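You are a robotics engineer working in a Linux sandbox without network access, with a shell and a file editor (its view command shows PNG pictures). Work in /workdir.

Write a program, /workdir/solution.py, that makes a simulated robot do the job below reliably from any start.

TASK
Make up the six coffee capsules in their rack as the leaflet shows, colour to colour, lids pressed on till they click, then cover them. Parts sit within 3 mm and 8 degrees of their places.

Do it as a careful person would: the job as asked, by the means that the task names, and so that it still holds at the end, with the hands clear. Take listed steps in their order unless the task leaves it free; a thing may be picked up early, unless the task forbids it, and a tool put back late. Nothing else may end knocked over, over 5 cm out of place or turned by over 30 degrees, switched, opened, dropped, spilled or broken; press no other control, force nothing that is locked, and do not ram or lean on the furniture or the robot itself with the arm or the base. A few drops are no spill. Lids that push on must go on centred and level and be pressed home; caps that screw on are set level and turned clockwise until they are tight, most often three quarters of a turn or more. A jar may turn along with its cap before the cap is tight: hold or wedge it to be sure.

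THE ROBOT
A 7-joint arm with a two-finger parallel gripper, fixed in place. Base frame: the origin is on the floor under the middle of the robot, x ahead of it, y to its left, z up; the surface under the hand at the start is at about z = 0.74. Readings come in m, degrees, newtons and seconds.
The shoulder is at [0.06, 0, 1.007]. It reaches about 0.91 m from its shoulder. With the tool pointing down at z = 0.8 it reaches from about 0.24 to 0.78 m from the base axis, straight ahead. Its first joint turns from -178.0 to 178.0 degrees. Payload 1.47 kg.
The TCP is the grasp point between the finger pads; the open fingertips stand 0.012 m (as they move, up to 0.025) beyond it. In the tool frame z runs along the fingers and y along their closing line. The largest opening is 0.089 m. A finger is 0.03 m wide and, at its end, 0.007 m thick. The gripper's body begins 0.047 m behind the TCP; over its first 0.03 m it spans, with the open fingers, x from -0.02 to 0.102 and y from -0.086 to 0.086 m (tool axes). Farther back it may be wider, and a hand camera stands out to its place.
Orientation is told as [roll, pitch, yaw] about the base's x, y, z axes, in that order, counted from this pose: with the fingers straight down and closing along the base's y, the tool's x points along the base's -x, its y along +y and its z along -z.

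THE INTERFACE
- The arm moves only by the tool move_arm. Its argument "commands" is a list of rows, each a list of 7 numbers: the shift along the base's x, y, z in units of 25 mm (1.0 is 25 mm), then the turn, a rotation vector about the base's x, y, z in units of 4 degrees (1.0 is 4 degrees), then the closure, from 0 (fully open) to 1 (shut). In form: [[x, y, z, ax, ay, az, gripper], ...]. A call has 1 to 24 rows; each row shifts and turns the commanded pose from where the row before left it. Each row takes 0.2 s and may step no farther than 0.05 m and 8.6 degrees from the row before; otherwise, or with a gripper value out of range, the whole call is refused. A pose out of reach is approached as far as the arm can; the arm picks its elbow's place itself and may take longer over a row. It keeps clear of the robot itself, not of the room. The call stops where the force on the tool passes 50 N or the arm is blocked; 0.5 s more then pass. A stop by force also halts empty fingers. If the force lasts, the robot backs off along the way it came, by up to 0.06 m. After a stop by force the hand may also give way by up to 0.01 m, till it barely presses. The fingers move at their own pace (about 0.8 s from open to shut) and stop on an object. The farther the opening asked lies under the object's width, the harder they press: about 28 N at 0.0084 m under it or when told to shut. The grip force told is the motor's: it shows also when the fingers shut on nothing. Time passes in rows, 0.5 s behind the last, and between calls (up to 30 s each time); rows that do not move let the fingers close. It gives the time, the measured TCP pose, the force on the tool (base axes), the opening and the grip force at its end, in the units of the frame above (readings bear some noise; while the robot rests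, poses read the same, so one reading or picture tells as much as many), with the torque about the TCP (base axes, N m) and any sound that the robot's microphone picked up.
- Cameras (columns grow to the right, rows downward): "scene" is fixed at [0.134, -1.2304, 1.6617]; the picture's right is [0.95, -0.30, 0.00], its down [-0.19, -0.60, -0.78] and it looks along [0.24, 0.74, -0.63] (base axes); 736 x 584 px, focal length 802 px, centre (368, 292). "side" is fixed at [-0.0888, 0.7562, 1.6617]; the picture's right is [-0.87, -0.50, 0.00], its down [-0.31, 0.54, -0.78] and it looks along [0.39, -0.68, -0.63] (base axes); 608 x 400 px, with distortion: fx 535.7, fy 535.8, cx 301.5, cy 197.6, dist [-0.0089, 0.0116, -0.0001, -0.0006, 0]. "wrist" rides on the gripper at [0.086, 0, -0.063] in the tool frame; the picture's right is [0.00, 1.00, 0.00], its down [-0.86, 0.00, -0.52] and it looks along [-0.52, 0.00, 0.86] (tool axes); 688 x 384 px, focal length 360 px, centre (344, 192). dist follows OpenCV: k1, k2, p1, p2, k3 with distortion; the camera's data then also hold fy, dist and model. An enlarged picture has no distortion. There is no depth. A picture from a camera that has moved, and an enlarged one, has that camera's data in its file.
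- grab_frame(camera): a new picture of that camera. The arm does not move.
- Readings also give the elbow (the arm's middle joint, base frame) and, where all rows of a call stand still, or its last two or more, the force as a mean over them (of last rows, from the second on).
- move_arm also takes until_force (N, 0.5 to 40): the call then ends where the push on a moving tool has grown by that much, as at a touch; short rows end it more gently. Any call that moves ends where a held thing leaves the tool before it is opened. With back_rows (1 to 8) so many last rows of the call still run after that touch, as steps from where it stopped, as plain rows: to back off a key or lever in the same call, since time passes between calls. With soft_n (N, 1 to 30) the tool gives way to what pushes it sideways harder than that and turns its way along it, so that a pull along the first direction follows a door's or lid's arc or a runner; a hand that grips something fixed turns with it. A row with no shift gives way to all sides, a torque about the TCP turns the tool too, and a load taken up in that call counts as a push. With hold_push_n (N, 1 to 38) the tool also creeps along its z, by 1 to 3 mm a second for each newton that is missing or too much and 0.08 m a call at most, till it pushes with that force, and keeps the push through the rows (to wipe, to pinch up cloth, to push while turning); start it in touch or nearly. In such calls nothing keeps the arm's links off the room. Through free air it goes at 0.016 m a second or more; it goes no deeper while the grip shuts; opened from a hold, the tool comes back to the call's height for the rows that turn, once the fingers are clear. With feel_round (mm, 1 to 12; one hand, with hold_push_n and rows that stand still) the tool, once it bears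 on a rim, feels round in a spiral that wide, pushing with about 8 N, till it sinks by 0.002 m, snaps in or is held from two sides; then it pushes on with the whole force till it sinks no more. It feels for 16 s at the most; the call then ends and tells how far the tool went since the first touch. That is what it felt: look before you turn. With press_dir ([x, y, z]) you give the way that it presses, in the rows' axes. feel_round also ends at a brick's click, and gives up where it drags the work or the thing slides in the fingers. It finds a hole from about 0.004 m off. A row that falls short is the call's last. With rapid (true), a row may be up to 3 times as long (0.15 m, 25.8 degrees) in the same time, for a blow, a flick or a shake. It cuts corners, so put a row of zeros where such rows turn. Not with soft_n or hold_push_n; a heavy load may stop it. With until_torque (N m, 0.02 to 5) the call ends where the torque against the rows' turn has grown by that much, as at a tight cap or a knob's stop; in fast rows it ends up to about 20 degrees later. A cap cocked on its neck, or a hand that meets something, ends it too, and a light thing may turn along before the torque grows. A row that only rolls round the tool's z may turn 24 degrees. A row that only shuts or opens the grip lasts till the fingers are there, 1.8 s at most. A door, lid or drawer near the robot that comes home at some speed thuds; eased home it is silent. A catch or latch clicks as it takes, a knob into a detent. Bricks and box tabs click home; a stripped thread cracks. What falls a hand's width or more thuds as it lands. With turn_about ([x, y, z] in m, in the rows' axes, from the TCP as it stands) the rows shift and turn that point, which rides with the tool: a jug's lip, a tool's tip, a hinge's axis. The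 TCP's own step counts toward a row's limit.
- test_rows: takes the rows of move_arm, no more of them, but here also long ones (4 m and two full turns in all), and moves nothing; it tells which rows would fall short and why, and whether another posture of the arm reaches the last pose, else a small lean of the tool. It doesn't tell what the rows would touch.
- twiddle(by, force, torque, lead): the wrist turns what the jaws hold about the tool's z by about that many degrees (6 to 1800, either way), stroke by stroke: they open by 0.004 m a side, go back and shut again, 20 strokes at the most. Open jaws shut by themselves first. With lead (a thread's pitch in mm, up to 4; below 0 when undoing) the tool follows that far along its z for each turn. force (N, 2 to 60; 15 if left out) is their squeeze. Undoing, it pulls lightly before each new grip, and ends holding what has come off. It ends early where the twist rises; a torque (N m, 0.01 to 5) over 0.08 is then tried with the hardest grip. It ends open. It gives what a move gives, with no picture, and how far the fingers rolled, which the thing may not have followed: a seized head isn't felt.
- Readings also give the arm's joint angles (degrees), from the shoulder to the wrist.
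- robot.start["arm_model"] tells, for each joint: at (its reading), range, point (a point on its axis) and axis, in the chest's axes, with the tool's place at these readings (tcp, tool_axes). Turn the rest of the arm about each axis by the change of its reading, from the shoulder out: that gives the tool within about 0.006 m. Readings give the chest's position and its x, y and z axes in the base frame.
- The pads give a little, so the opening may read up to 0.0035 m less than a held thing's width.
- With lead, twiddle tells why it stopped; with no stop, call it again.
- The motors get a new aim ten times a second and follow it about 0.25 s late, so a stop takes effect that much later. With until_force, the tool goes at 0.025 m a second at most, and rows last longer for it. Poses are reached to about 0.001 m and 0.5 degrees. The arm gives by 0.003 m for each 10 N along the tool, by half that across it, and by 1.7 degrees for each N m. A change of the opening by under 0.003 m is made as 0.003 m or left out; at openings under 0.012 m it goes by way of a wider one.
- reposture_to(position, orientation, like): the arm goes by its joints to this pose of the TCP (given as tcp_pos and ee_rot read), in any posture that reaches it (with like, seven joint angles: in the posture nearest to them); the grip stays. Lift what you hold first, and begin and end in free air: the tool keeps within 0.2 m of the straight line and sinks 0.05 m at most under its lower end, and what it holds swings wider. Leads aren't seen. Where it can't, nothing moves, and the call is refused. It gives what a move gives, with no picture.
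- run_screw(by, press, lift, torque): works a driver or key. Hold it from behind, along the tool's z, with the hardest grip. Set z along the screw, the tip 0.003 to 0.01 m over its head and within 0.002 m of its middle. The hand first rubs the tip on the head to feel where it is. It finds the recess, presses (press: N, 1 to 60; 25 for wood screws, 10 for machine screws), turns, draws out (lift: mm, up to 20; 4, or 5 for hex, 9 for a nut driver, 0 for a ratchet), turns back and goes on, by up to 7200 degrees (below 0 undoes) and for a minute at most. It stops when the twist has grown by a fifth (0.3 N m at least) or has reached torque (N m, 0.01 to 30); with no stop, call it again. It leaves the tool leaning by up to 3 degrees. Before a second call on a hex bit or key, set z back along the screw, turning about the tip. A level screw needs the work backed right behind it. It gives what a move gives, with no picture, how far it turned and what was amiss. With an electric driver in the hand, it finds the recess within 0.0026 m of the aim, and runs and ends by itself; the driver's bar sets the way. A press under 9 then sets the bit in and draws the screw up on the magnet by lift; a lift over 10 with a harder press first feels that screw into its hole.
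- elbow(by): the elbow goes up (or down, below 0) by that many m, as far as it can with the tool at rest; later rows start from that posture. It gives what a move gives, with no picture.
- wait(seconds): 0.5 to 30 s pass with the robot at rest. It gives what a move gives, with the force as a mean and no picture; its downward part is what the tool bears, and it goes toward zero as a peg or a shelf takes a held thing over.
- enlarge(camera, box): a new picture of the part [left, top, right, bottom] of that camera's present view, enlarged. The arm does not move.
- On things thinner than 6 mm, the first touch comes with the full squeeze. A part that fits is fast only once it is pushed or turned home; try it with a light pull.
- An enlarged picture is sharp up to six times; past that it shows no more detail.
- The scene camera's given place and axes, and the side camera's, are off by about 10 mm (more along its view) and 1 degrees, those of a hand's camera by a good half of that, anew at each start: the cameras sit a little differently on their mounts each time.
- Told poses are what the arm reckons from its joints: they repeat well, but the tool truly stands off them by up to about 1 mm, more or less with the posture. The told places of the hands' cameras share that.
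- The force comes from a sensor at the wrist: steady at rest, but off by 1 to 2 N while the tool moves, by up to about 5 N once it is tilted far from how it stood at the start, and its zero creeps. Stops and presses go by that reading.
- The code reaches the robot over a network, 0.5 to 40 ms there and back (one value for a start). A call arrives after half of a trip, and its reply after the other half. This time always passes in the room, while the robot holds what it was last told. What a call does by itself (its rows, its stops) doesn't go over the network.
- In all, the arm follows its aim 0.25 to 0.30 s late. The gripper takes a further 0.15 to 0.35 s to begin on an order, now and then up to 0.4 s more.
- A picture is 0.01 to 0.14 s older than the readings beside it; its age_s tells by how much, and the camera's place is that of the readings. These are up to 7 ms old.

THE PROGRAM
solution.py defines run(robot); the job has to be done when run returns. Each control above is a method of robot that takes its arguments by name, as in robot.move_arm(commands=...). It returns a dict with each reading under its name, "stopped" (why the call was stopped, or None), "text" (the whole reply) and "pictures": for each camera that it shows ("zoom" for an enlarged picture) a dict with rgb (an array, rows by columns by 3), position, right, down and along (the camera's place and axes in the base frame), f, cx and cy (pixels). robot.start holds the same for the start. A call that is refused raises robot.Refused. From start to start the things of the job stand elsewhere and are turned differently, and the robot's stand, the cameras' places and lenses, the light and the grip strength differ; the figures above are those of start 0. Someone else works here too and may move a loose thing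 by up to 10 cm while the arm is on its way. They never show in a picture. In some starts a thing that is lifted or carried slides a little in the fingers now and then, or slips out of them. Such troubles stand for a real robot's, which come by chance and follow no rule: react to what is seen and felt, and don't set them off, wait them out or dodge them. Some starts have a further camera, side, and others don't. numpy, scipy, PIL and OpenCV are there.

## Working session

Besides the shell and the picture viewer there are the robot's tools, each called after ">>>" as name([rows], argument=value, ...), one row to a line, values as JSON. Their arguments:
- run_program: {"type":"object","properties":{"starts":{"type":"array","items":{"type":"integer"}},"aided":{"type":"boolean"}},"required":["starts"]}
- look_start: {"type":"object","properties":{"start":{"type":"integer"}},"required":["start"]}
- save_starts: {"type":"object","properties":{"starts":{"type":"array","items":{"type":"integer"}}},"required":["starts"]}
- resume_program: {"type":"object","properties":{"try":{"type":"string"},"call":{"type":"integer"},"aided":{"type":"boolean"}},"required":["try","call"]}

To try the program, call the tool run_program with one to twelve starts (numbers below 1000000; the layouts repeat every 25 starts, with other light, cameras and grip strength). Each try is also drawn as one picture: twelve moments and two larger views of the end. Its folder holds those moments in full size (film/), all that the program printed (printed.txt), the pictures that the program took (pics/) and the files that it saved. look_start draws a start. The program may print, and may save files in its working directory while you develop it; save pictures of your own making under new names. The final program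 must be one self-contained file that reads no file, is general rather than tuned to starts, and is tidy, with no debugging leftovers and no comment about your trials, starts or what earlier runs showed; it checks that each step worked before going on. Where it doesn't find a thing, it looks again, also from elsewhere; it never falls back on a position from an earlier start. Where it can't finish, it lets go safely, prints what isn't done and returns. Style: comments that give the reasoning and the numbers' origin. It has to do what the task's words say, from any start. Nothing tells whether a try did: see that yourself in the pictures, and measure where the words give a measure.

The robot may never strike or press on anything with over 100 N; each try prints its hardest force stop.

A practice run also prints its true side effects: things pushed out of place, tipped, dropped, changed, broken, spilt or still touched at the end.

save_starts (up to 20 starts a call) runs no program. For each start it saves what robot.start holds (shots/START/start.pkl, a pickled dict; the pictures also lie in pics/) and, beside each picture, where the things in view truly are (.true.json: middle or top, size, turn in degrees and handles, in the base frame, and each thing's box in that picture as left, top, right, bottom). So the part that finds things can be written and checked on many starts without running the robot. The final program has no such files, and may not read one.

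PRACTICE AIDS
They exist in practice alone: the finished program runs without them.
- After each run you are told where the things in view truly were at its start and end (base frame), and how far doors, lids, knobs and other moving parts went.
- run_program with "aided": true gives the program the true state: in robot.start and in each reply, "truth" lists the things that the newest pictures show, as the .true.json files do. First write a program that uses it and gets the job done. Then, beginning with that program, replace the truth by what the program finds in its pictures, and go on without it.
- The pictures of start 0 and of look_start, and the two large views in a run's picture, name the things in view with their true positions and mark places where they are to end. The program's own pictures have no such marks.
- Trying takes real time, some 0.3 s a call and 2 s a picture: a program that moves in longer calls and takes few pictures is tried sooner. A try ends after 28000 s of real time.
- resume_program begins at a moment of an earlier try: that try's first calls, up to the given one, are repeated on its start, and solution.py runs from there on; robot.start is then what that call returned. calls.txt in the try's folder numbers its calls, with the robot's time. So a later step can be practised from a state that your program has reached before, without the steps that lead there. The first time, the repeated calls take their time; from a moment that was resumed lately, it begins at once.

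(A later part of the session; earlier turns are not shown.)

```bash
cd /workdir/dev; cat p1_head.py p6_arm.py dbg.py build.py
```

```text
"""Make up six coffee capsules in their rack, then put the cover over them.

The order is the leaflet's: all cups, all pads, all lids, the cover. Everything
is found with the wrist camera, whose mount is first calibrated on the rack's
printed rings. Each part is looked at before it is taken, measured again in the
fingers above its place, set down by feel and checked afterwards.

Lengths are in metres, angles in degrees unless a name says otherwise.
"""
from dataclasses import dataclass, replace
from functools import cached_property
from itertools import chain, combinations, permutations, product

import cv2
import numpy as np
from scipy.ndimage import gaussian_filter1d, map_coordinates
from scipy.optimize import least_squares
from scipy.sparse import coo_matrix
from scipy.sparse.csgraph import dijkstra
from scipy.spatial import ConvexHull, cKDTree
from scipy.spatial.transform import Rotation

# ---------------------------------------------------------------------------
# The things of the job. Sizes are measured in calibrated close-up pictures.
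# ---------------------------------------------------------------------------

COLOURS = ("red", "gold", "teal")
NOMINAL_TABLE = 0.74            # from the robot's description; a touch refines it

# The rack's frame: origin in the middle of the metal block's top, y along the
# three colours, the labels toward -x.
HOLES = np.array([[x, y, 0.0] for y in (-0.066, 0.0, 0.066) for x in (-0.030, 0.030)])
HOLE_RADIUS, RING_RADIUS = 0.0185, 0.0251
BLOCK_HALF = (0.0575, 0.0955)
BLOCK_TOP = 0.0222              # above the table
HOLE_DEPTH = 0.012              # the holes end on the wooden base
BASE_X, BASE_HALF_Y = (-0.089, 0.069), 0.107
LABEL_X, LABEL_HALF = -0.0773, (0.009, 0.029)   # on the base, before each row

# The cover's frame: origin in the middle of its lower rim, y along its length.
COVER_HALF = (0.0623, 0.1003)
COVER_HEIGHT, KNOB_TOP = 0.0367, 0.058

# The leaflet's frame: origin in the middle of its foot, x away from the reader.
LEAFLET_HALF, LEAFLET_LENGTH, LEAFLET_SLOPE = 0.21, 0.30, np.radians(65)


@dataclass(frozen=True)
class Kind:
    """A part with a round body to grip. Its frame has the origin under its foot and z along its axis."""
    name: str
    radius: float
    body: tuple                 # the heights between which that body lies
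    painted: tuple              # (radius, height) of the circles where its wall's colour is seen to end
    disc: float                 # radius of the disc on its top, 0 for none
    solids: tuple               # (radius, low, high, surface) of cylinders that look like it
    tips: float                 # how far above its foot the fingertips end
    squeeze: float              # the opening asked lies so far under its width
    mouth: float                # the rim that it has to pass, above the rack's top
    seat: float                 # where its foot comes to rest, above the rack's top

    @property
    def width(self):
        return 2 * self.radius

    @property
    def middle(self):
        return UP * sum(self.body) / 2


# A cup sinks 12 mm into the rack, so the fingers stay above that. A pad has to
# enter its cup before the fingers meet the rim. A lid is held as low as can be.
# A squeeze of 4 mm is the gentlest that still holds, 9 mm the gripper's hardest.
CUP = Kind("cup", 0.0165, (0.0, 0.026), ((0.0164, 0.0005), (0.0161, 0.0255)), 0.0,
           ((0.0163, 0.0, 0.026, "paint"), (0.0145, 0.025, 0.0261, "hollow")),
           tips=0.015, squeeze=0.004, mouth=0.0, seat=-HOLE_DEPTH)
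PAD = Kind("pad", 0.0125, (0.0, 0.019), ((0.0125, 0.0038), (0.0124, 0.0147)), 0.008,
           ((0.0125, 0.0038, 0.0147, "paint"), (0.0123, 0.002, 0.017, "paper"),
            (0.011, 0.0, 0.019, "paper"), (0.008, -0.0001, 0.0191, "paint")),
           tips=0.011, squeeze=0.004, mouth=0.014, seat=-0.0087)
LID = Kind("lid", 0.020, (0.0, 0.010), ((0.020, 0.0002), (0.0195, 0.0098)), 0.0112,
           ((0.020, 0.0, 0.010, "paint"), (0.0112, 0.009, 0.0101, "foil")),
           tips=0.002, squeeze=0.004, mouth=0.014, seat=0.0092)
COVER = Kind("cover", 0.012, (COVER_HEIGHT, KNOB_TOP), ((0.0118, 0.0435), (0.0118, 0.0565)), 0.0,
             ((0.012, 0.0425, KNOB_TOP, "paint"),),
             tips=COVER_HEIGHT + 0.004, squeeze=0.009, mouth=0.0, seat=-HOLE_DEPTH)

UP = np.array([0.0, 0.0, 1.0])
SHOULDER = np.array([0.06, 0.0, 1.007])


def turn(axis, degrees):
    return cv2.Rodrigues(np.eye(3)["xyz".index(axis)] * np.radians(degrees))[0]


def heading(vector):
    return float(np.degrees(np.arctan2(vector[1], vector[0])))


def azimuth(point):
    return heading(point - SHOULDER)


def distance(one, other):
    """How far apart points are, seen from above."""
    return np.linalg.norm((one - other)[..., :2], axis=-1)


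def wrap(degrees, period=360.0):
    return (degrees + period / 2) % period - period / 2


def ramp(values, low, high):
    return np.clip((values - low) / (high - low), 0.0, 1.0)


def circle(count):
    """Level unit vectors, evenly spread."""
    angles = (np.arange(count) + 0.5) * 2 * np.pi / count
    return np.column_stack([np.cos(angles), np.sin(angles), np.zeros(count)])


def lattice(*axes):
    return np.stack(np.meshgrid(*axes, indexing="ij"), -1).reshape(-1, len(axes))


def outside(*excesses):
    """The distance from a solid, given how far points lie beyond each pair of its faces."""
    excess = np.stack(excesses, -1)
    return np.linalg.norm(excess.clip(0), axis=-1) + excess.max(-1).clip(max=0)


def from_box(points, low, high):
    return outside(*np.maximum(np.subtract(low, points), points - high).T)


def from_cylinder(points, radius, height):
    return outside(np.hypot(points[:, 0], points[:, 1]) - radius, np.abs(points[:, 2] - height / 2) - height / 2)


@dataclass(frozen=True, eq=False)
class Pose:
    """A frame: its origin, and its axes as columns."""
    origin: np.ndarray
    axes: np.ndarray

    @staticmethod
    def level(x, y, z, yaw=0.0):
        return Pose(np.array([x, y, z], float), turn("z", yaw))

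    @property
    def yaw(self):
        return heading(self.axes[:, 0])

    @property
    def tilt(self):
        return float(np.degrees(np.arccos(np.clip(self.axes[2, 2], -1, 1))))

    def out(self, points):
        """From this frame to the one it stands in."""
        return np.asarray(points) @ self.axes.T + self.origin

    def into(self, points):
        return (np.asarray(points) - self.origin) @ self.axes

    def __matmul__(self, inner):
        return Pose(self.out(inner.origin), self.axes @ inner.axes)

    def inverse(self):
        return Pose(self.into(np.zeros(3)), self.axes.T)

    def nudged(self, change):
        """Shifted and turned (radians) along its own axes."""
        return self @ Pose(np.asarray(change[:3]), cv2.Rodrigues(np.array(change[3:6], float))[0])


# ---------------------------------------------------------------------------
# The arm
# ---------------------------------------------------------------------------

class Arm:
    """Moves by stances, and keeps track of the pose last commanded."""

    def __init__(self, robot):
        self.robot = robot
        self.reading = robot.start
        self.aim = self.tool
        self.opening = WIDEST
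        self.heard_click = False

    @property
    def tool(self):
        angles = Rotation.from_euler("xyz", self.reading["ee_rot"], degrees=True)
        return Pose(np.array(self.reading["tcp_pos"], float), angles.as_matrix() @ FINGERS_DOWN)

    @property
    def stance(self):
        return Stance.of(self.aim)

    @property
    def gap(self):
        return self.reading["finger_gap"]

    @property
    def force(self):
        return np.array(self.reading["wrist_force"], float)

    @property
    def torque(self):
        return np.array(self.reading["ft_torque"], float)

    @property
    def is_twisted(self):
        """Whether the elbow has drifted far to one side, or the wrist is turning over."""
        _, _, upper_arm, _, forearm, wrist, _ = self.reading["joint angles"]
        return abs(upper_arm) > 60 or abs(forearm) > 60 or wrist < 0

    def call(self, control, **arguments):
        try:
            reply = getattr(self.robot, control)(**arguments)
        except self.robot.Refused as refusal:
            raise Trouble(f"{control} was refused ({refusal})") from None
        note_call(control, reply, arguments)  #DBG
        sounds = [line for line in reply["text"].splitlines() if line.startswith("heard")]
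        self.heard_click |= any("snap" in sound or "click" in sound for sound in sounds)
        return reply

    def picture(self):
        return self.call("grab_frame", camera="wrist")["pictures"]["wrist"]

    def follow(self, stances, **options):
        """Run one row for each stance. Tells whether all of them ran."""
        closure = float(np.clip(1 - self.opening / WIDEST, 0, 1))
        for first in range(0, len(stances), 24):
            rows, aim = [], self.aim
            for stance in stances[first:first + 24]:
                twist = Rotation.from_matrix(stance.pose.axes @ aim.axes.T).as_rotvec(degrees=True)
                rows.append([*np.round([*(stance.point - aim.origin) / 0.025, *twist / 4], 5).tolist(), closure])
                aim = stance.pose
            self.reading = self.call("move_arm", commands=rows, **options)
            self.aim = self.tool if self.reading["stopped"] else aim
            if self.reading["stopped"]:
                return False
        return True

    def go(self, *goals, stride=0.04):
        """Through free air."""
        if not self.follow([step for here, there in zip((self.stance, *goals), goals)
                            for step in here.way_to(there, stride)]):
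            raise Trouble(f"the arm stopped on its way ({self.reading['stopped']})")
        # Poses are reached to about 1 mm, which is averaged out. More is what a push has left in the commanded pose.
        miss = self.aim.inverse() @ self.tool
        apart = np.linalg.norm(miss.origin)
        change = np.concatenate([miss.origin, Rotation.from_matrix(miss.axes).as_rotvec()])
        self.aim = self.aim.nudged(change * (0.25 if apart < 0.0015 else 1.0))
        if apart > 0.008:
            raise Trouble("the arm fell short")

    def feel(self, goal, force, stride):
        """Toward a stance until something pushes back that hard. Tells whether it did."""
        return not self.follow(self.stance.way_to(goal, stride), until_force=force)

    def ease_down(self, force):
        """Bear down for 2.4 s while giving way sideways, so that a chamfer can guide the load."""
        self.follow([self.stance] * 12, hold_push_n=force, soft_n=1, press_dir=[0, 0, -1])
        self.aim = self.tool

    def grip(self, opening):
        self.opening = opening
        self.follow([self.stance])

    def unwind(self, stance):
        """Go there by the joints, ending with the elbow upright over the shoulder."""
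        bearing, _, _, swing, _ = stance.polar
        angles = Rotation.from_matrix(stance.pose.axes @ FINGERS_DOWN).as_euler("xyz", degrees=True)
        self.reading = self.call("reposture_to", position=stance.point.tolist(), orientation=angles.tolist(),
                                 like=[bearing, -5, 0, 100, 0, 75, 180 - swing])
        self.aim = self.tool


# development logging
import pickle, sys
CALLS = [0]
TRUTH = [None]


def note(text):
    with open("dev.txt", "a") as file:
        print(f"[{CALLS[0]}] {text}", file=file)


def note_call(control, reading, arguments):
    CALLS[0] += 1
    if control == "grab_frame":
        TRUTH[0] = reading.get("truth")
        return
    extra = [line for line in reading["text"].splitlines() if not line.startswith(
        ("t:", "tcp", "ee_", "wrist", "ft_", "finger", "joint", "elbow", "chest", "mean", "stops so"))]
    options = {k: v for k, v in arguments.items() if k in ("until_force", "hold_push_n")}
    with open("calls_dev.txt", "a") as file:
        print(f"[{CALLS[0]}] t {reading['t']} rows {len(arguments.get('commands', []))} {options} p {reading['tcp_pos']} "
              f"rot {reading['ee_rot']} F {reading['wrist_force']} T {reading['ft_torque']} gap {reading['finger_gap']} {reading['finger_force']} q {reading['joint angles']} "
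              f"{[e[:90] for e in extra]}", file=file)


def truths(part):
    return [t for t in TRUTH[0] or [] if t['name'].split()[-1] == part.kind.name and (part.kind is COVER or t['name'].startswith(part.colour))]


def note_stray(job, part, views):
    if part is None:
        return note("stray none")
    t = min(truths(part), key=lambda t: np.linalg.norm(t['centre'] - part.middle), default=None)
    note(f"stray {part} {part.score:.2f} at {(job.scene.rack.into(part.middle) * 1e3).round()} tilt {part.pose.tilt:.0f} "
         f"mouth {mouth_shows(views, part.pose):.2f} truth {t and (((t['centre'] - part.middle) * 1e3).round(1), t.get('tilt'))}")


def note_trouble(job, trouble):
    note(f"TROUBLE {trouble} (tool in rack {(job.scene.rack.into(job.arm.tool.origin) * 1e3).round()})")


def note_view(job):
    plain = lambda pose: pose and (pose.origin, pose.axes)
    tag, tool = sys._getframe(2).f_code.co_name, job.arm.tool
    if job.load and TRUTH[0]:
        believed = tool.out(job.load.middle if job.load.kind is not COVER else job.load.pose.out(UP * 0.029))
        t = min(truths(job.load), key=lambda t: np.linalg.norm(t['centre'] - believed), default=None)
        if t and np.linalg.norm(t['centre'] - believed) < 0.03:
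            note(f"   truth {tag}: off {((t['centre'] - believed) @ turn('z', job.arm.stance.yaw) * 1e3).round(1)} tilt {t.get('tilt')}")
    with open("views.pkl", "ab") as file:
        pickle.dump(dict(call=CALLS[0], tag=tag, mount=job.mount, tint=job.tint, tool=plain(tool), gap=job.arm.gap,
                         table=job.scene.table, rack=plain(job.scene.rack), rows=job.scene.rows, leaflet=plain(job.scene.leaflet),
                         truth=TRUTH[0], name=str(job.load or ''), held=job.load and plain(job.load.pose),
                         filled=[p.filled for p in job.scene.places],
                         loose=[(p.kind.name, p.colour, plain(p.pose), p.score, p.standing) for p in job.scene.loose]), file)
import sys, re, glob
final = 'final' in sys.argv
text = ''.join(open(n).read().rstrip('\n') + '\n\n\n' for n in sorted(glob.glob('/workdir/dev/p[0-9]_*.py')))
if final:
    text = ''.join(l for l in text.splitlines(True) if not l.rstrip().endswith('#DBG'))
    text = re.sub(r'\n{4,}', '\n\n\n', text)
else:
    text += open('/workdir/dev/dbg.py').read()
    for extra in sys.argv[1:]:
        text += '\n\n' + open('/workdir/dev/' + extra).read()
open('/workdir/solution.py', 'w').write(text.rstrip('\n') + '\n')
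compile(text, 'solution.py', 'exec')
print(len(text.splitlines()), 'lines')
```

```bash
cd /workdir/dev; sed -n 1,320p p7_job.py
```

```text
# ---------------------------------------------------------------------------
# The job
# ---------------------------------------------------------------------------

SURVEY_HEIGHT = 0.38            # above the table; the leaflet is 0.27 tall
LOOK_BACK = 0.08                # from so far behind a grasp, the thing shows clear of the fingers
SWINGS = range(40, 321, 10)
SETBACKS = 10                   # so many troubles in a row end the job


class Job:
    def __init__(self, robot):
        self.arm = Arm(robot)
        self.scene = None
        self.mount, self.tint = np.zeros(6), BEIGE
        self.load = None        # the part in the hand, with its pose in the tool frame
        self.last_seen = None   # where a part was when it last went out of sight
        self.lost = set()       # the sorts of part that a search did not turn up
        self.setbacks = 0

    # -- Moving and looking ----------------------------------------------------

    def shape(self):
        """Points on the hand and its load, in the tool frame."""
        if self.load is None:
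            return hand_points(self.arm.opening)
        return np.vstack([hand_points(self.load.kind.width), self.load.pose.out(self.load.hull)])

    def travel(self, goal):
        for corner in self.scene.route(self.arm.stance, goal, self.shape()):
            self.arm.go(corner, stride=0.03 if self.load else 0.045)
            self.check_hold()

    def carry(self, goal):
        """Travel with a load, by the way on which a slip does least harm if that way is clear."""
        if self.load.kind is not COVER:
            track = self.scene.track(self.arm.stance, goal, self.load)
            note(f"track {len(track)} room {self.scene.room(track, self.shape()):.3f}")  #DBG
            if self.scene.room(track, self.shape()) > 0.005:
                self.arm.go(*track)
                self.check_hold()
                return
        self.travel(goal)

    def is_holding(self):
        # Empty fingers shut by 4 mm at least; full ones read within 1 mm of the part's width.
        return self.load is not None and abs(self.arm.gap - self.load.kind.width) < 0.0025

    def check_hold(self):
        if self.load and not self.is_holding():
            raise Trouble(f"the {self.load} has left the fingers")

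    def choose(self, options, opening, besides=None, approach=True):
        """Of the options (cost, stance), the cheapest once tight room and a turned wrist are paid for; or None.

        With approach, the way in along the fingers and the way out upward have to be free too.
        """
        shape, best = hand_points(opening), (np.inf, None)
        # After a setback, a little chance makes the next attempt differ from the last.
        chance = np.random.default_rng(self.setbacks).random(len(options)) * 2 * max(self.setbacks - 1, 0)
        costs = [cost + abs(stance.polar[3] - 180) / 100 for cost, stance in options] + chance
        for index in np.argsort(costs):
            stance = options[index][1]
            if costs[index] >= best[0]:
                break
            if not stance.reachable or stance.pose.out(shape)[:, 2].min() < self.scene.table:
                continue
            way = [*(stance.backed(LOOK_BACK * share) for share in (0.15, 0.3, 0.6, 1.0)),
                   stance.shifted(UP * TRAVEL_HEIGHT)] if approach else []
            room = self.scene.room([stance, *way], shape, besides)
            cost = costs[index] + 1500 * max(0.011 - room, 0)
            if room > 0.0005 and cost < best[0]:
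                best = (cost, stance)
                self.room = room  #DBG
        note(f"   stance {best[1] and best[1].polar.round(3).tolist()} cost {best[0]:.1f} room {getattr(self, 'room', 0):.3f}")  #DBG
        return best[1]

    def look(self):
        fingertip = self.arm.tool.out([0.015, 0, finger_reach(self.arm.gap)])
        view = View(self.arm.picture(), self.mount, self.tint, fingertip)
        note_view(self)  #DBG
        return view

    def looks_at(self, point, away, swings):
        """Pictures of a point from that far off, from as near each of the swings as there is room for."""
        # The middle of the picture's clear part is 22 degrees back from the camera at (0.086, 0, -0.063).
        target = np.array([0.086 - 0.4 * (away + 0.063), 0.0, away])
        stances = [Stance(point, azimuth(point) + swing, lean) for swing in SWINGS[::2] for lean in (0, 15, 30, 45)]
        stances = [stance.shifted(-stance.pose.axes @ target) for stance in stances]
        for swing in swings:
            options = [(abs(stance.polar[3] - swing) / 10 + stance.lean / 10, stance) for stance in stances]
            stance = self.choose(options, self.arm.opening, approach=False)
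            if stance:
                self.travel(stance)
                yield self.look()

    def sweep(self, swing):
        """Pictures of the whole table, from high up."""
        bearing, radius = Stance(self.scene.rack.origin, 0).polar[:2]
        # The camera looks sideways, about 10 degrees of bearing ahead of the hand.
        bearings = np.clip(bearing + np.arange(-54, 55, 18) + (-6 if swing < 180 else 16), -130, 130)
        if self.arm.stance.polar[0] > bearings.mean():
            bearings = bearings[::-1]
        for each in bearings:
            self.travel(Stance.from_polar(each, np.clip(radius, 0.42, 0.55), self.scene.table + SURVEY_HEIGHT, swing))
            yield self.look()

    def take_note(self, view):
        """Bring the scene up to date with a picture. Gives the standing parts in it."""
        scene = self.scene
        seen = find_parts(view, scene.table, lambda point: scene.is_open_table(point) and view.shows(point, 0.016))
        cover = find_cover(view, scene.table)
        if cover and scene.is_open_table(cover.middle) and view.shows(cover.middle, COVER.radius):
            seen.append(cover)
        for part in seen:
            # The steeper the view, the surer one kind is told from another.
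            part.score -= 0.5 * max(distance(part.middle, view.camera.origin) - 0.1, 0)
        scene.update(view, seen)
        return seen

    # -- Getting to know the table ---------------------------------------------

    def locate_rack(self):
        """Look down from high up, at ever wider bearings, until all six rings show."""
        arm = self.arm
        bearing, height = arm.stance.polar[0], NOMINAL_TABLE + SURVEY_HEIGHT
        arm.go(arm.stance.shifted(UP * (height - arm.stance.point[2])))
        arm.unwind(Stance.from_polar(bearing, 0.45, height, 90))
        for swing, offsets in ((90, (0, -25, -50, 25, 50, -75)), (270, (-40, -15, 10, 35, 60, 85))):
            for offset in offsets:
                arm.go(Stance.from_polar(np.clip(bearing + offset, -120, 120), 0.45, height, swing))
                picture = arm.picture()
                view = View(picture, self.mount, table_tint(picture))
                score, rack, rows = find_rack(view, NOMINAL_TABLE + BLOCK_TOP, list(permutations(COLOURS)))
                note(f"rack score {score:.2f}")  #DBG
                # Four rings of a rack that is taken one row off would score 2/3.
                if score > 0.75:
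                    return Scene(rack, rows)
        raise Trouble("the rack is nowhere to be seen")

    def feel_rack(self, scene):
        """The height of the rack's top, by a touch of the shut fingers."""
        arm = self.arm
        # Between four holes the top is flat; the camera stays on the side away from the leaflet.
        bearing, radius = Stance(scene.rack.out([0, 0.033, 0]), 0).polar[:2]
        arm.opening = 0.0
        arm.go(Stance.from_polar(bearing, radius, arm.stance.point[2], 90))
        arm.go(Stance.from_polar(bearing, radius, NOMINAL_TABLE + BLOCK_TOP + finger_reach(0) + 0.025, 90))
        # Rigid on rigid: 10 mm a second to find it, then half of that to measure.
        if not arm.feel(arm.stance.shifted(-UP * 0.048), 3, 0.002):
            raise Trouble("the rack's top was not felt")
        arm.go(arm.stance.shifted(UP * 0.003))
        arm.feel(arm.stance.shifted(-UP * 0.006), 3, 0.001)
        top = arm.tool.origin[2] - finger_reach(0)
        arm.go(arm.stance.shifted(UP * 0.1))
        return top

    def survey(self):
        """Find the rack, calibrate the camera on it, and note everything else."""
        arm, scene = self.arm, self.locate_rack()
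        top = self.feel_rack(scene)
        arm.opening = WIDEST
        bearing, radius = Stance(scene.rack.origin, 0).polar[:2]
        pictures = []
        # Turning the hand shows the camera's offset; shifting it shows its turn about the tool.
        for swing, height, aside in ((90, 0.14, 0.05), (70, 0.18, -0.05), (130, 0.2, 0.0), (180, 0.15, 0.06),
                                     (180, 0.17, -0.06), (230, 0.2, 0.0), (270, 0.14, 0.05), (290, 0.18, -0.05)):
            stance = Stance.from_polar(bearing, min(radius, 0.62) - 0.01, top + height, swing)
            arm.go(stance.shifted(stance.pose.axes[:, 1] * aside))
            pictures.append(arm.picture())
        self.tint = np.median([table_tint(picture) for picture in pictures], axis=0)
        found = calibrate(pictures, self.tint, top, scene.rows)
        if found is None:
            raise Trouble("the pictures of the rack do not agree")
        self.mount, scene.rack = found
        scene.table = top - BLOCK_TOP
        note(f"cal {CAL[-1]} top {top:.4f} rack {scene.rack.origin.round(4)} {scene.rack.yaw:.2f} mount {(self.mount * 1e3).round(1)} tint {self.tint}")  #DBG

        self.scene, views = scene, []
        for swing in (90, 270):
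            views += self.sweep(swing)
            scene.leaflet = find_leaflet(views, scene.table, scene.rack.origin)
            if scene.leaflet:
                break
        for view in views:
            self.take_note(view)
        scene.mark_field()
        note(f"survey leaflet {CAL[-1]:.2f} {len(scene.loose)} " + ", ".join(f"{p} {p.score:.2f}" for p in scene.loose))  #DBG

    def track_rack(self, view):
        """Refit the rack where it is believed to be; that takes out the arm's own error of a millimetre."""
        scene = self.scene
        outlines = ring_outlines(scene.rows, bool(scene.placed))
        pose, share = fit_pose([view], scene.rack, outlines, (0.003, 0.003, 0, 0, 0, 0.01), (0.004, 0.002, 0.001))
        note(f"rack {share:.2f} {((pose.origin - scene.rack.origin) * 1e3).round(1)} {pose.yaw - scene.rack.yaw:.2f}")  #DBG
        if share > 0.3:
            scene.rack = pose
        return share > 0.3

    def check_rack(self):
        """See that the rack is still where it was, or else find it anew."""
        scene = self.scene
        for view in self.looks_at(scene.rack.origin, 0.22, (180, 90, 270)):
            if self.track_rack(view):
                return
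            score, rack, _ = find_rack(view, scene.table + BLOCK_TOP, [scene.rows], bool(scene.placed))
            if score > 0.6:
                scene.rack = rack
                return
        raise Trouble("the rack is no longer to be seen")

    # -- Finding a part again --------------------------------------------------

    def examine(self, sort, point):
        """Look closely from three sides for such a part, however it lies. Gives it, or None."""
        views = list(self.looks_at(point, 0.11, (90, 180, 270) if self.arm.stance.polar[3] < 180 else (270, 180, 90)))
        part = find_stray(views, self.scene, sort, point) if views else None
        note_stray(self, part, views)  #DBG
        if part is None or part.score < (FAINT if self.scene.place_of(part) else PLAIN):
            return None
        self.scene.admit(part)
        return part

    def hints(self, view, sort):
        """Where a picture suggests that such a part may be, the likeliest first."""
        scene = self.scene
        # A part lies about 2 cm above the table, on average over what it may have fallen on.
        level = scene.table + 0.02 + sort[0].body[0]
        spots = [view.on_plane(centre, level)
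                 for centre in patches(view, unexplained(view, scene, sort), level, 4e-5, 3e-3)]
        hints = [find_stray([view], scene, sort, spot) for spot in spots
                 if scene.is_in_front(spot) and scene.within_field(spot) > -0.2]
        hints += [seen_seated(view, scene, place) for place in scene.open_places(sort)
                  if view.shows(scene.seated(place).middle, sort[0].radius)]
        note("hints " + ", ".join(f"{h.score:.2f} {(scene.rack.into(h.middle) * 1e3).round()}" for h in hints))  #DBG
        return [hint.middle for hint in sorted(hints, key=lambda hint: -hint.score) if hint.score > FAINT]

    def search(self, sort):
        """Look for a missing part: where one was last seen, from higher up, at the rack, all over the table."""
        scene, near, examined = self.scene, self.last_seen, []
        self.last_seen = None
        nearby = [] if near is None else [self.looks_at(near, 0.17, [180]), self.looks_at(near, 0.27, [90, 270])]
        for view in chain(*nearby, self.looks_at(scene.rack.origin, 0.2, [180]), self.sweep(270), self.sweep(90)):
            self.take_note(view)
            for hint in self.hints(view, sort)[:3] if scene.lacks(sort) else []:
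                if scene.lacks(sort) and all(distance(hint, other) > 0.015 for other in examined):
                    examined.append(hint)
                    self.examine(sort, hint)
            if not scene.lacks(sort):
                self.lost.discard(sort)
                return
        self.lost.add(sort)
        raise Trouble(f"a {Part(*sort, None)} is nowhere to be seen")

    def confirm(self, part):
        """Look at a standing part from close by. Gives it as it is now."""
        scene, view = self.scene, self.look()
        alike = [other for other in self.take_note(view) if other.sort == part.sort and other in scene.loose]
        found = min(alike, key=lambda other: distance(other.middle, part.middle), default=None)
        note(f"saw {found} {found and (round(found.score, 2), found.middle.round(4))} mouth {found and round(mouth_shows([view], found.pose), 2)}")  #DBG
        # A cup that lies, or stands on its head, has much the same outline but no rim.
        if found and found.score > 0.7 and (found.kind is not CUP or rim_shows(view, found.pose) > RIM):
            return found
        doubted = found or part
        scene.loose = [other for other in scene.loose if other is not doubted]
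        self.last_seen = doubted.middle
        found = None if doubted.is_gone_from(view) else self.examine(part.sort, doubted.middle)
        if found not in scene.loose:
            raise Trouble(f"the {part} is no longer where it was")
        return found

    # -- Picking up ------------------------------------------------------------

    def plan_grasp(self, part):
        """The best stance and opening to take a part with; None if the hand finds no room."""
        yaws = azimuth(part.middle) + np.array(SWINGS)
        if part.standing:
            # Out of reach or room it is taken with a lean, and then has to be put down and taken again: the 10.
            options = [(abs(aside) * 500, pinch(part, yaw, 0, aside)) for yaw in yaws for aside in (0, -0.006, 0.006)]
            options += [(10 + lean / 5, pinch(part, yaw, lean, 0))
                        for yaw in np.arange(yaws[0], yaws[-1], 2.5) for lean in range(12, 61, 8)]
        else:
            # The fingers close on its flanks, across its axis. It is righted by what is left of the leans.
            if 12 < part.pose.tilt < 168:
                yaws = heading(part.pose.axes[:, 2]) + np.array([-6, 0, 6, 174, 180, 186])
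            stances = [(overlap, aside, clasp(part, yaw, lean, aside, overlap)) for yaw in yaws for lean in LEANS[:-2]
                       for aside in (0, -0.005, 0.005, -0.009, 0.009) for overlap in (0.011, 0.008, 0.005)]
            options = [(max(tilt_left(part.kind, stance.pose.inverse() @ part.pose) - 30, 0) + abs(stance.lean) / 10
                        + abs(aside) * 500 + (0.011 - overlap) * 2000, stance) for overlap, aside, stance in stances]
        for opening in part.kind.width + np.array([0.012, 0.006]):
            stance = self.choose(options, opening, part)
            if stance:
                return stance, opening
        return None

    def take(self, part):
        """Pick a part up; or, if it is hemmed in, one of its neighbours."""
        arm, scene = self.arm, self.scene
        neighbours = sorted(scene.loose, key=lambda other: distance(other.middle, part.middle))
        for each in [other for other in neighbours if other.gaps(part.middle[None])[0] < 0.05]:
            plan = self.plan_grasp(each)
            if plan:
                break
        else:
            raise Trouble(f"the hand finds no room at the {part}")
        grasp, arm.opening = plan
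        self.travel(grasp.backed(LOOK_BACK))
        if each.standing:
            each = self.confirm(each)
            plan = self.plan_grasp(each)
            if plan is None:
                raise Trouble(f"the hand finds no room at the {each}")
            grasp, arm.opening = plan
            if not arm.stance.is_near(grasp.backed(LOOK_BACK), 0.012, 20):
                self.travel(grasp.backed(LOOK_BACK))
        self.pick(each, grasp)

    def pick(self, part, grasp):
        """From behind the grasp: go in by feel, grip and lift."""
        arm, opening = self.arm, self.arm.opening
```

```bash
cd /workdir/dev; sed -n 320,630p p7_job.py
```

```text
        arm, opening = self.arm, self.arm.opening
        self.scene.loose.remove(part)
        self.last_seen = part.middle
        arm.go(grasp.backed(0.035))
        arm.feel(grasp, 4, 0.005)
        if np.linalg.norm(arm.tool.origin - grasp.point) < 0.004:
            arm.grip(part.kind.width - part.kind.squeeze)
            # The closing fingers centre the part between them.
            held = arm.tool.inverse() @ part.pose
            self.load = replace(part, pose=replace(held, origin=held.origin - held.out(part.kind.middle) * [0, 1, 0]))
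        if not self.is_holding():
            self.load = None
            arm.grip(opening)
            arm.go(grasp.backed(LOOK_BACK))
            raise Trouble(f"the fingers missed the {part}")
        if part.standing:
            self.measure_load(self.look(), sideways=True)
        arm.go(grasp.shifted(UP * TRAVEL_HEIGHT), stride=0.02)
        self.check_hold()

    def measure_load(self, view, sideways):
        """Refit the held part. Until it is lifted it can only be off sideways; after that it slides downward."""
        tool, load = self.arm.tool, self.load
        before = tool @ load.pose
        frame = Pose(before.origin, turn("z", self.arm.stance.yaw))
        turned = frame.inverse() @ before

        def outlines(view, pose):
            return [(image, outline.moved(turned)) for image, outline in load.outlines(view, pose @ turned)]

        slack = (0.003 * sideways, 0, 0.004 * (not sideways), 0, 0, 0.04 * (load.kind is COVER))
        pose, share = fit_pose([view], frame, outlines, slack, (0.007, 0.005, 0.003, 0.0015, 0.001))
        note(f"load {share:.2f} shift {(frame.into(pose.origin) * 1e3).round(1)} yaw {pose.yaw - frame.yaw:.1f}")  #DBG
        # From this angle a small part's sheen can mislead by 1 mm, so less than that is not taken for a shift.
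        if share > 0.2 and (load.kind is COVER or np.linalg.norm(pose.origin - frame.origin) > 0.0013):
            load.pose = tool.inverse() @ pose @ turned

    # -- Putting down ----------------------------------------------------------

    def lower(self, stance, free):
        """Down to a stance by feel, slowly from the height free above it. Gives how far above it the hand stays."""
        arm = self.arm
        if not arm.feel(stance.shifted(UP * free), 4, 0.005):
            arm.feel(stance, 4, 0.0015)
        self.check_hold()
        return arm.tool.origin[2] - stance.point[2]

    def seat(self, home, depth):
        """From above: work the load down by that depth past the rim that it has to pass. Tells whether it went."""
        arm = self.arm
        force, torque = arm.force, arm.torque
        short = self.lower(home, depth + 0.004)
        note(f"touch {self.load} short {short * 1e3:.1f} of {depth * 1e3:.1f}")  #DBG
        for _ in range(4):
            if short < 0.25 * depth:
                break
            arm.ease_down(5)
            self.check_hold()
            short = arm.tool.origin[2] - home.point[2]
            note(f"eased {self.load} short {short * 1e3:.1f} force {(arm.force - force).round(1)} torque {(arm.torque - torque).round(3)}")  #DBG
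            if short > 0.25 * depth and (arm.force - force)[2] > 2.5:
                # It is caught on one side, and the torque tells on which. What goes in has to move away
                # from there, what goes over has to move toward it; the chamfers are 1.3 mm wide.
                caught = turn("z", heading(np.cross(UP, arm.torque - torque)))[:, 0]
                step = caught * (0.0013 if self.load.kind in (LID, COVER) else -0.0013)
                arm.go(arm.stance.shifted(UP * 0.004))
                arm.go(arm.stance.shifted(step))
                home = replace(home, point=np.append(arm.stance.point[:2], home.point[2]))
                short = self.lower(home, short + 0.002)
                note(f"again {self.load} short {short * 1e3:.1f}")  #DBG
        return short < 0.25 * depth

    def let_go(self):
        arm = self.arm
        self.last_seen = arm.tool.out(self.load.middle)
        width, self.load = self.load.kind.width, None
        arm.grip(width + 0.009)
        arm.go(arm.stance.backed(0.03), stride=0.015)
        arm.go(arm.stance.backed(LOOK_BACK - 0.03))

    def set_down(self):
        """Stand the load on a free spot within easy reach, as nearly upright as the hand can lean.

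        Tilted by less than some 45 degrees, a part falls on its foot when it is let go.
        """
        scene, load = self.scene, self.load
        shape, hull, spots = self.shape(), load.pose.out(load.hull), scene.ground(0.03)
        radius = np.hypot(*load.hull[:, :2].T).max()
        # Clear of other things and of the field's border, where the arm is neither folded nor stretched.
        costs = (10 * ramp(scene.gaps(spots) - radius, 0.05, 0.01) + 10 * ramp(scene.within_field(spots), 0.06, 0.0)
                 + 40 * np.maximum(np.abs(distance(spots, SHOULDER) - 0.53) - 0.07, 0)
                 + 3 * distance(spots, self.arm.tool.origin))
        free = np.flatnonzero((scene.gaps(spots) > radius + 0.008) & (scene.within_field(spots) > 0))
        best, options = free[np.argsort(costs[free])[:20]], []
        for lean in {float(np.clip(righting_lean(load.kind, load.pose), LEANS[0], LEANS[-1])), *LEANS}:
            tilt = abs(righting_lean(load.kind, load.pose) - lean)
            # A steep lean outward would fold the arm and turn the wrist over; to the side it does neither.
            for index, swing in product(best, (180, 150, 210, 120, 240) if lean < 25 else (110, 250, 90, 270)):
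                stance = Stance(spots[index], azimuth(spots[index]) + swing, lean)
                # Where a finger's corner meets the table first, the part has a little way to fall.
                lowest, foot = ((points @ stance.pose.axes[2]).min() for points in (shape, hull))
                offset = np.append((stance.pose.axes @ load.middle)[:2], lowest - 0.0001)
                options.append((costs[index] + tilt + 1000 * (foot - lowest), stance.shifted(-offset)))
        stance = self.choose(options, load.kind.width + 0.009)
        if stance is None:
            raise Trouble(f"there is no room to put the {load} down")
        self.carry(stance.shifted(UP * TRAVEL_HEIGHT))
        # A tilted cover meets the table early with one edge, and has to be eased level.
        if self.lower(stance.shifted(-UP * 0.005), 0.013) > 0.011:
            self.arm.ease_down(5)
        self.let_go()

    def insert(self, place):
        """Lower the load into its place by feel, let go once it is well in, and look that it is there."""
        arm, scene, load, kind = self.arm, self.scene, self.load, place.kind

        def entering(swing):
            mouth = scene.rack.out(place.spot + UP * kind.mouth)
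            stance = upright(load, mouth, azimuth(mouth) + swing)
            askew = wrap(scene.rack.yaw - (stance.pose @ load.pose).yaw, 180) if kind is COVER else 0.0
            return upright(load, mouth, stance.yaw + askew)

        # It waits at the height at which it is carried.
        hover = UP * (TRAVEL_HEIGHT - BLOCK_TOP - kind.mouth)
        stance = self.choose([(0, entering(swing).shifted(hover)) for swing in SWINGS], kind.width + 0.009)
        if stance is None:
            raise Trouble(f"the hand finds no room at the {load}'s place")
        swing = stance.polar[3]
        self.carry(stance)
        view = self.look()
        self.measure_load(view, sideways=False)
        # Through the cover the rings show too faintly.
        if kind is not COVER and not self.track_rack(view):
            raise Trouble("the rack is not where it was")
        stance = entering(swing)
        if not arm.stance.is_near(stance.shifted(hover), 0.003, 1.0):
            arm.go(stance.shifted(hover))
        # Down to its seat, but not so far that the fingertips meet the rim of a hole or a cup.
        depth = kind.mouth - kind.seat
        if kind in (CUP, PAD):
            tips = stance.pose.out(hand_points(kind.width))[:, 2].min()
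            depth = min(depth, tips - scene.rack.origin[2] - kind.mouth - 0.0005)
        arm.heard_click = False
        if not self.seat(stance.shifted(-UP * depth), depth):
            scene.doubt_below(place)
            raise Trouble(f"the {load} does not go into its place")
        self.let_go()
        self.check_place(place)

    def check_place(self, place):
        """See that a part which has just been let go sits in its place."""
        scene, view = self.scene, self.look()
        part = scene.seated(place)
        if place.kind is COVER:
            # The block leaves it 2.5 mm of play each way, which across the corner is more than the task allows.
            found = find_cover(view, part.pose.origin[2])
            note(f"cover after {found and (found.score, scene.rack.into(found.middle).round(4), wrap(found.pose.yaw - scene.rack.yaw, 180))}")  #DBG
            place.filled = bool(found) and distance(found.middle, part.middle) < 0.0025
        else:
            note(f"placed {part} {seen_seated(view, scene, place).score:.2f}")  #DBG
            is_open = place.kind is not CUP or rim_shows(view, part.pose) > RIM
            place.filled = is_open and seen_seated(view, scene, place).score > FAINT
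        if not place.filled:
            raise Trouble(f"the {part} does not seem to sit in its place")
        self.take_note(view)

    def press(self, place):
        """Push a lid home with the shut fingertips, harder step by step until it clicks."""
        arm, scene = self.arm, self.scene
        top = scene.rack.out(place.spot + UP * (LID.seat + LID.body[1]))
        on_lid = Stance(top + UP * finger_reach(0), azimuth(top) + arm.stance.polar[3])
        if distance(arm.stance.point, top) > 0.01:
            self.travel(on_lid.backed(LOOK_BACK))
        arm.grip(0.0)
        arm.go(on_lid.shifted(UP * 0.008))
        rest = arm.force
        if arm.feel(on_lid.shifted(-UP * 0.006), 3, 0.002):
            first = arm.tool.origin[2]  #DBG
            # The arm gives about 1 mm for 2.2 N. Push fits take up to 35 N; the arm stops at 50 N.
            for _ in range(12):
                push = arm.force - rest
                if push[2] > 40 or (arm.heard_click and push[2] > 6):
                    break
                arm.follow([arm.stance.shifted([*push[:2] * 1.5e-4, -0.002])])
            note(f"press first {(first - on_lid.point[2]) * 1e3:.1f} last {(arm.tool.origin[2] - on_lid.point[2]) * 1e3:.1f} push {push.round(1)} {arm.heard_click}")  #DBG
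        place.clicked, arm.heard_click = arm.heard_click, False
        arm.go(on_lid.backed(0.015), stride=0.015)
        arm.go(on_lid.backed(0.05))
        if not place.clicked:
            # It is taken off again and put on anew.
            place.filled = False
            scene.loose.append(replace(scene.seated(place), standing=False))
            raise Trouble(f"the {place.colour} lid did not click")

    # -- The leaflet's steps ---------------------------------------------------

    def undone(self):
        return [place for place in self.scene.places if not place.filled or (place.kind is LID and not place.clicked)]

    def step(self):
        """Do the next thing that the table calls for."""
        scene = self.scene
        due = [place for place in self.undone() if place.kind is self.undone()[0].kind]
        unpressed = [place for place in due if place.filled]
        waiting = [part for place in due for part in scene.waiting(place.sort)]
        # After a search in vain the other parts go first, since they may hide the lost one.
        missing = [place.sort for place in due if scene.lacks(place.sort) and not (waiting and place.sort in self.lost)]
        if unpressed:
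            self.press(unpressed[0])
        elif missing:
            note(f"== search {Part(*missing[0], None)}")  #DBG
            self.search(missing[0])
        else:
            # What lies astray comes first, since it may be in the way; then the nearest.
            part = min(waiting, key=lambda part: (part.standing, distance(part.middle, SHOULDER)))
            note(f"== take {part} {part.standing}")  #DBG
            self.take(part)
            # Leaning fingers would meet the rim of a hole or a cup; the cover's knob is far above it.
            straight = abs(self.arm.stance.lean) < 5 or part.kind is COVER
            if self.load.sort == part.sort and self.load.standing and straight:
                self.insert(scene.open_places(part.sort)[0])
            else:
                self.set_down()

    def recover(self):
        """After a trouble: get clear and empty the hand."""
        arm = self.arm
        if self.load and not self.is_holding():
            self.last_seen = np.append(arm.tool.out(self.load.middle)[:2], self.scene.table + 0.02)
            self.load = None
        rise = self.scene.table + TRAVEL_HEIGHT - arm.tool.out(self.shape())[:, 2].min()
        if rise > 0.005:
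            arm.go(arm.stance.shifted(UP * rise), stride=0.02)
        if self.load:
            self.untwist()
            self.set_down()

    def untwist(self):
        """Steep leans wind the arm up toward its joints' stops; high above the table it can unwind."""
        arm = self.arm
        if not arm.is_twisted:
            return
        high = Stance.from_polar(arm.stance.polar[0], 0.45, self.scene.table + SURVEY_HEIGHT, 180)
        try:
            self.travel(high)
        except Trouble:
            # A joint is at its stop already. The way by the joints may dip by 0.05, so there has to be room for that.
            if self.load or arm.tool.out(self.shape())[:, 2].min() < self.scene.table + TRAVEL_HEIGHT + 0.05:
                raise
        arm.unwind(high)

    def work(self):
        """Step by step, until all is done or the steps lead nowhere."""
        least, upset, fruitless = len(self.undone()), False, 0
        while self.undone() and self.setbacks < SETBACKS and fruitless < 3 * SETBACKS:
            try:
                if upset:
                    self.recover()
                self.untwist()
                # Troubles that keep coming may be those of a rack that has moved.
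                if upset and self.setbacks % 3 == 2:
                    self.check_rack()
                upset = False
                self.step()
            except Trouble as trouble:
                print(f"Setback: {trouble}.")
                note_trouble(self, trouble)  #DBG
                self.setbacks, upset = self.setbacks + 1, True
            fruitless += 1
            if len(self.undone()) < least:
                least, self.setbacks, fruitless = len(self.undone()), 0, 0

    def withdraw(self):
        """Leave the hand empty, open and well above everything."""
        arm = self.arm
        if self.scene:
            try:
                self.recover()
            except Trouble as trouble:
                print(f"Setback: {trouble}.")
        if self.is_holding():
            # With no free spot to be reached, it is put on whatever lies below.
            arm.feel(arm.stance.shifted(-UP * SURVEY_HEIGHT), 3, 0.003)
            self.let_go()
        arm.go(arm.stance.shifted(UP * max(NOMINAL_TABLE + 0.25 - arm.stance.point[2], 0.0)))
        arm.grip(WIDEST)


def run(robot):
    job = Job(robot)
    for _ in range(3):
        try:
            job.survey()
            job.work()
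            break
        except Trouble as trouble:
            print(f"The table could not be surveyed: {trouble}.")
    try:
        job.withdraw()
    except Trouble as trouble:
        print(f"The hand could not be withdrawn: {trouble}.")
    if job.scene is None:
        print("Not done: no part has been placed.")
    elif job.undone():
        print("Not done: " + ", ".join(str(job.scene.seated(place)) for place in job.undone()) + ".")
    else:
        print("Done: six cups, pads and clicked lids are in the rack, under the cover.")
```

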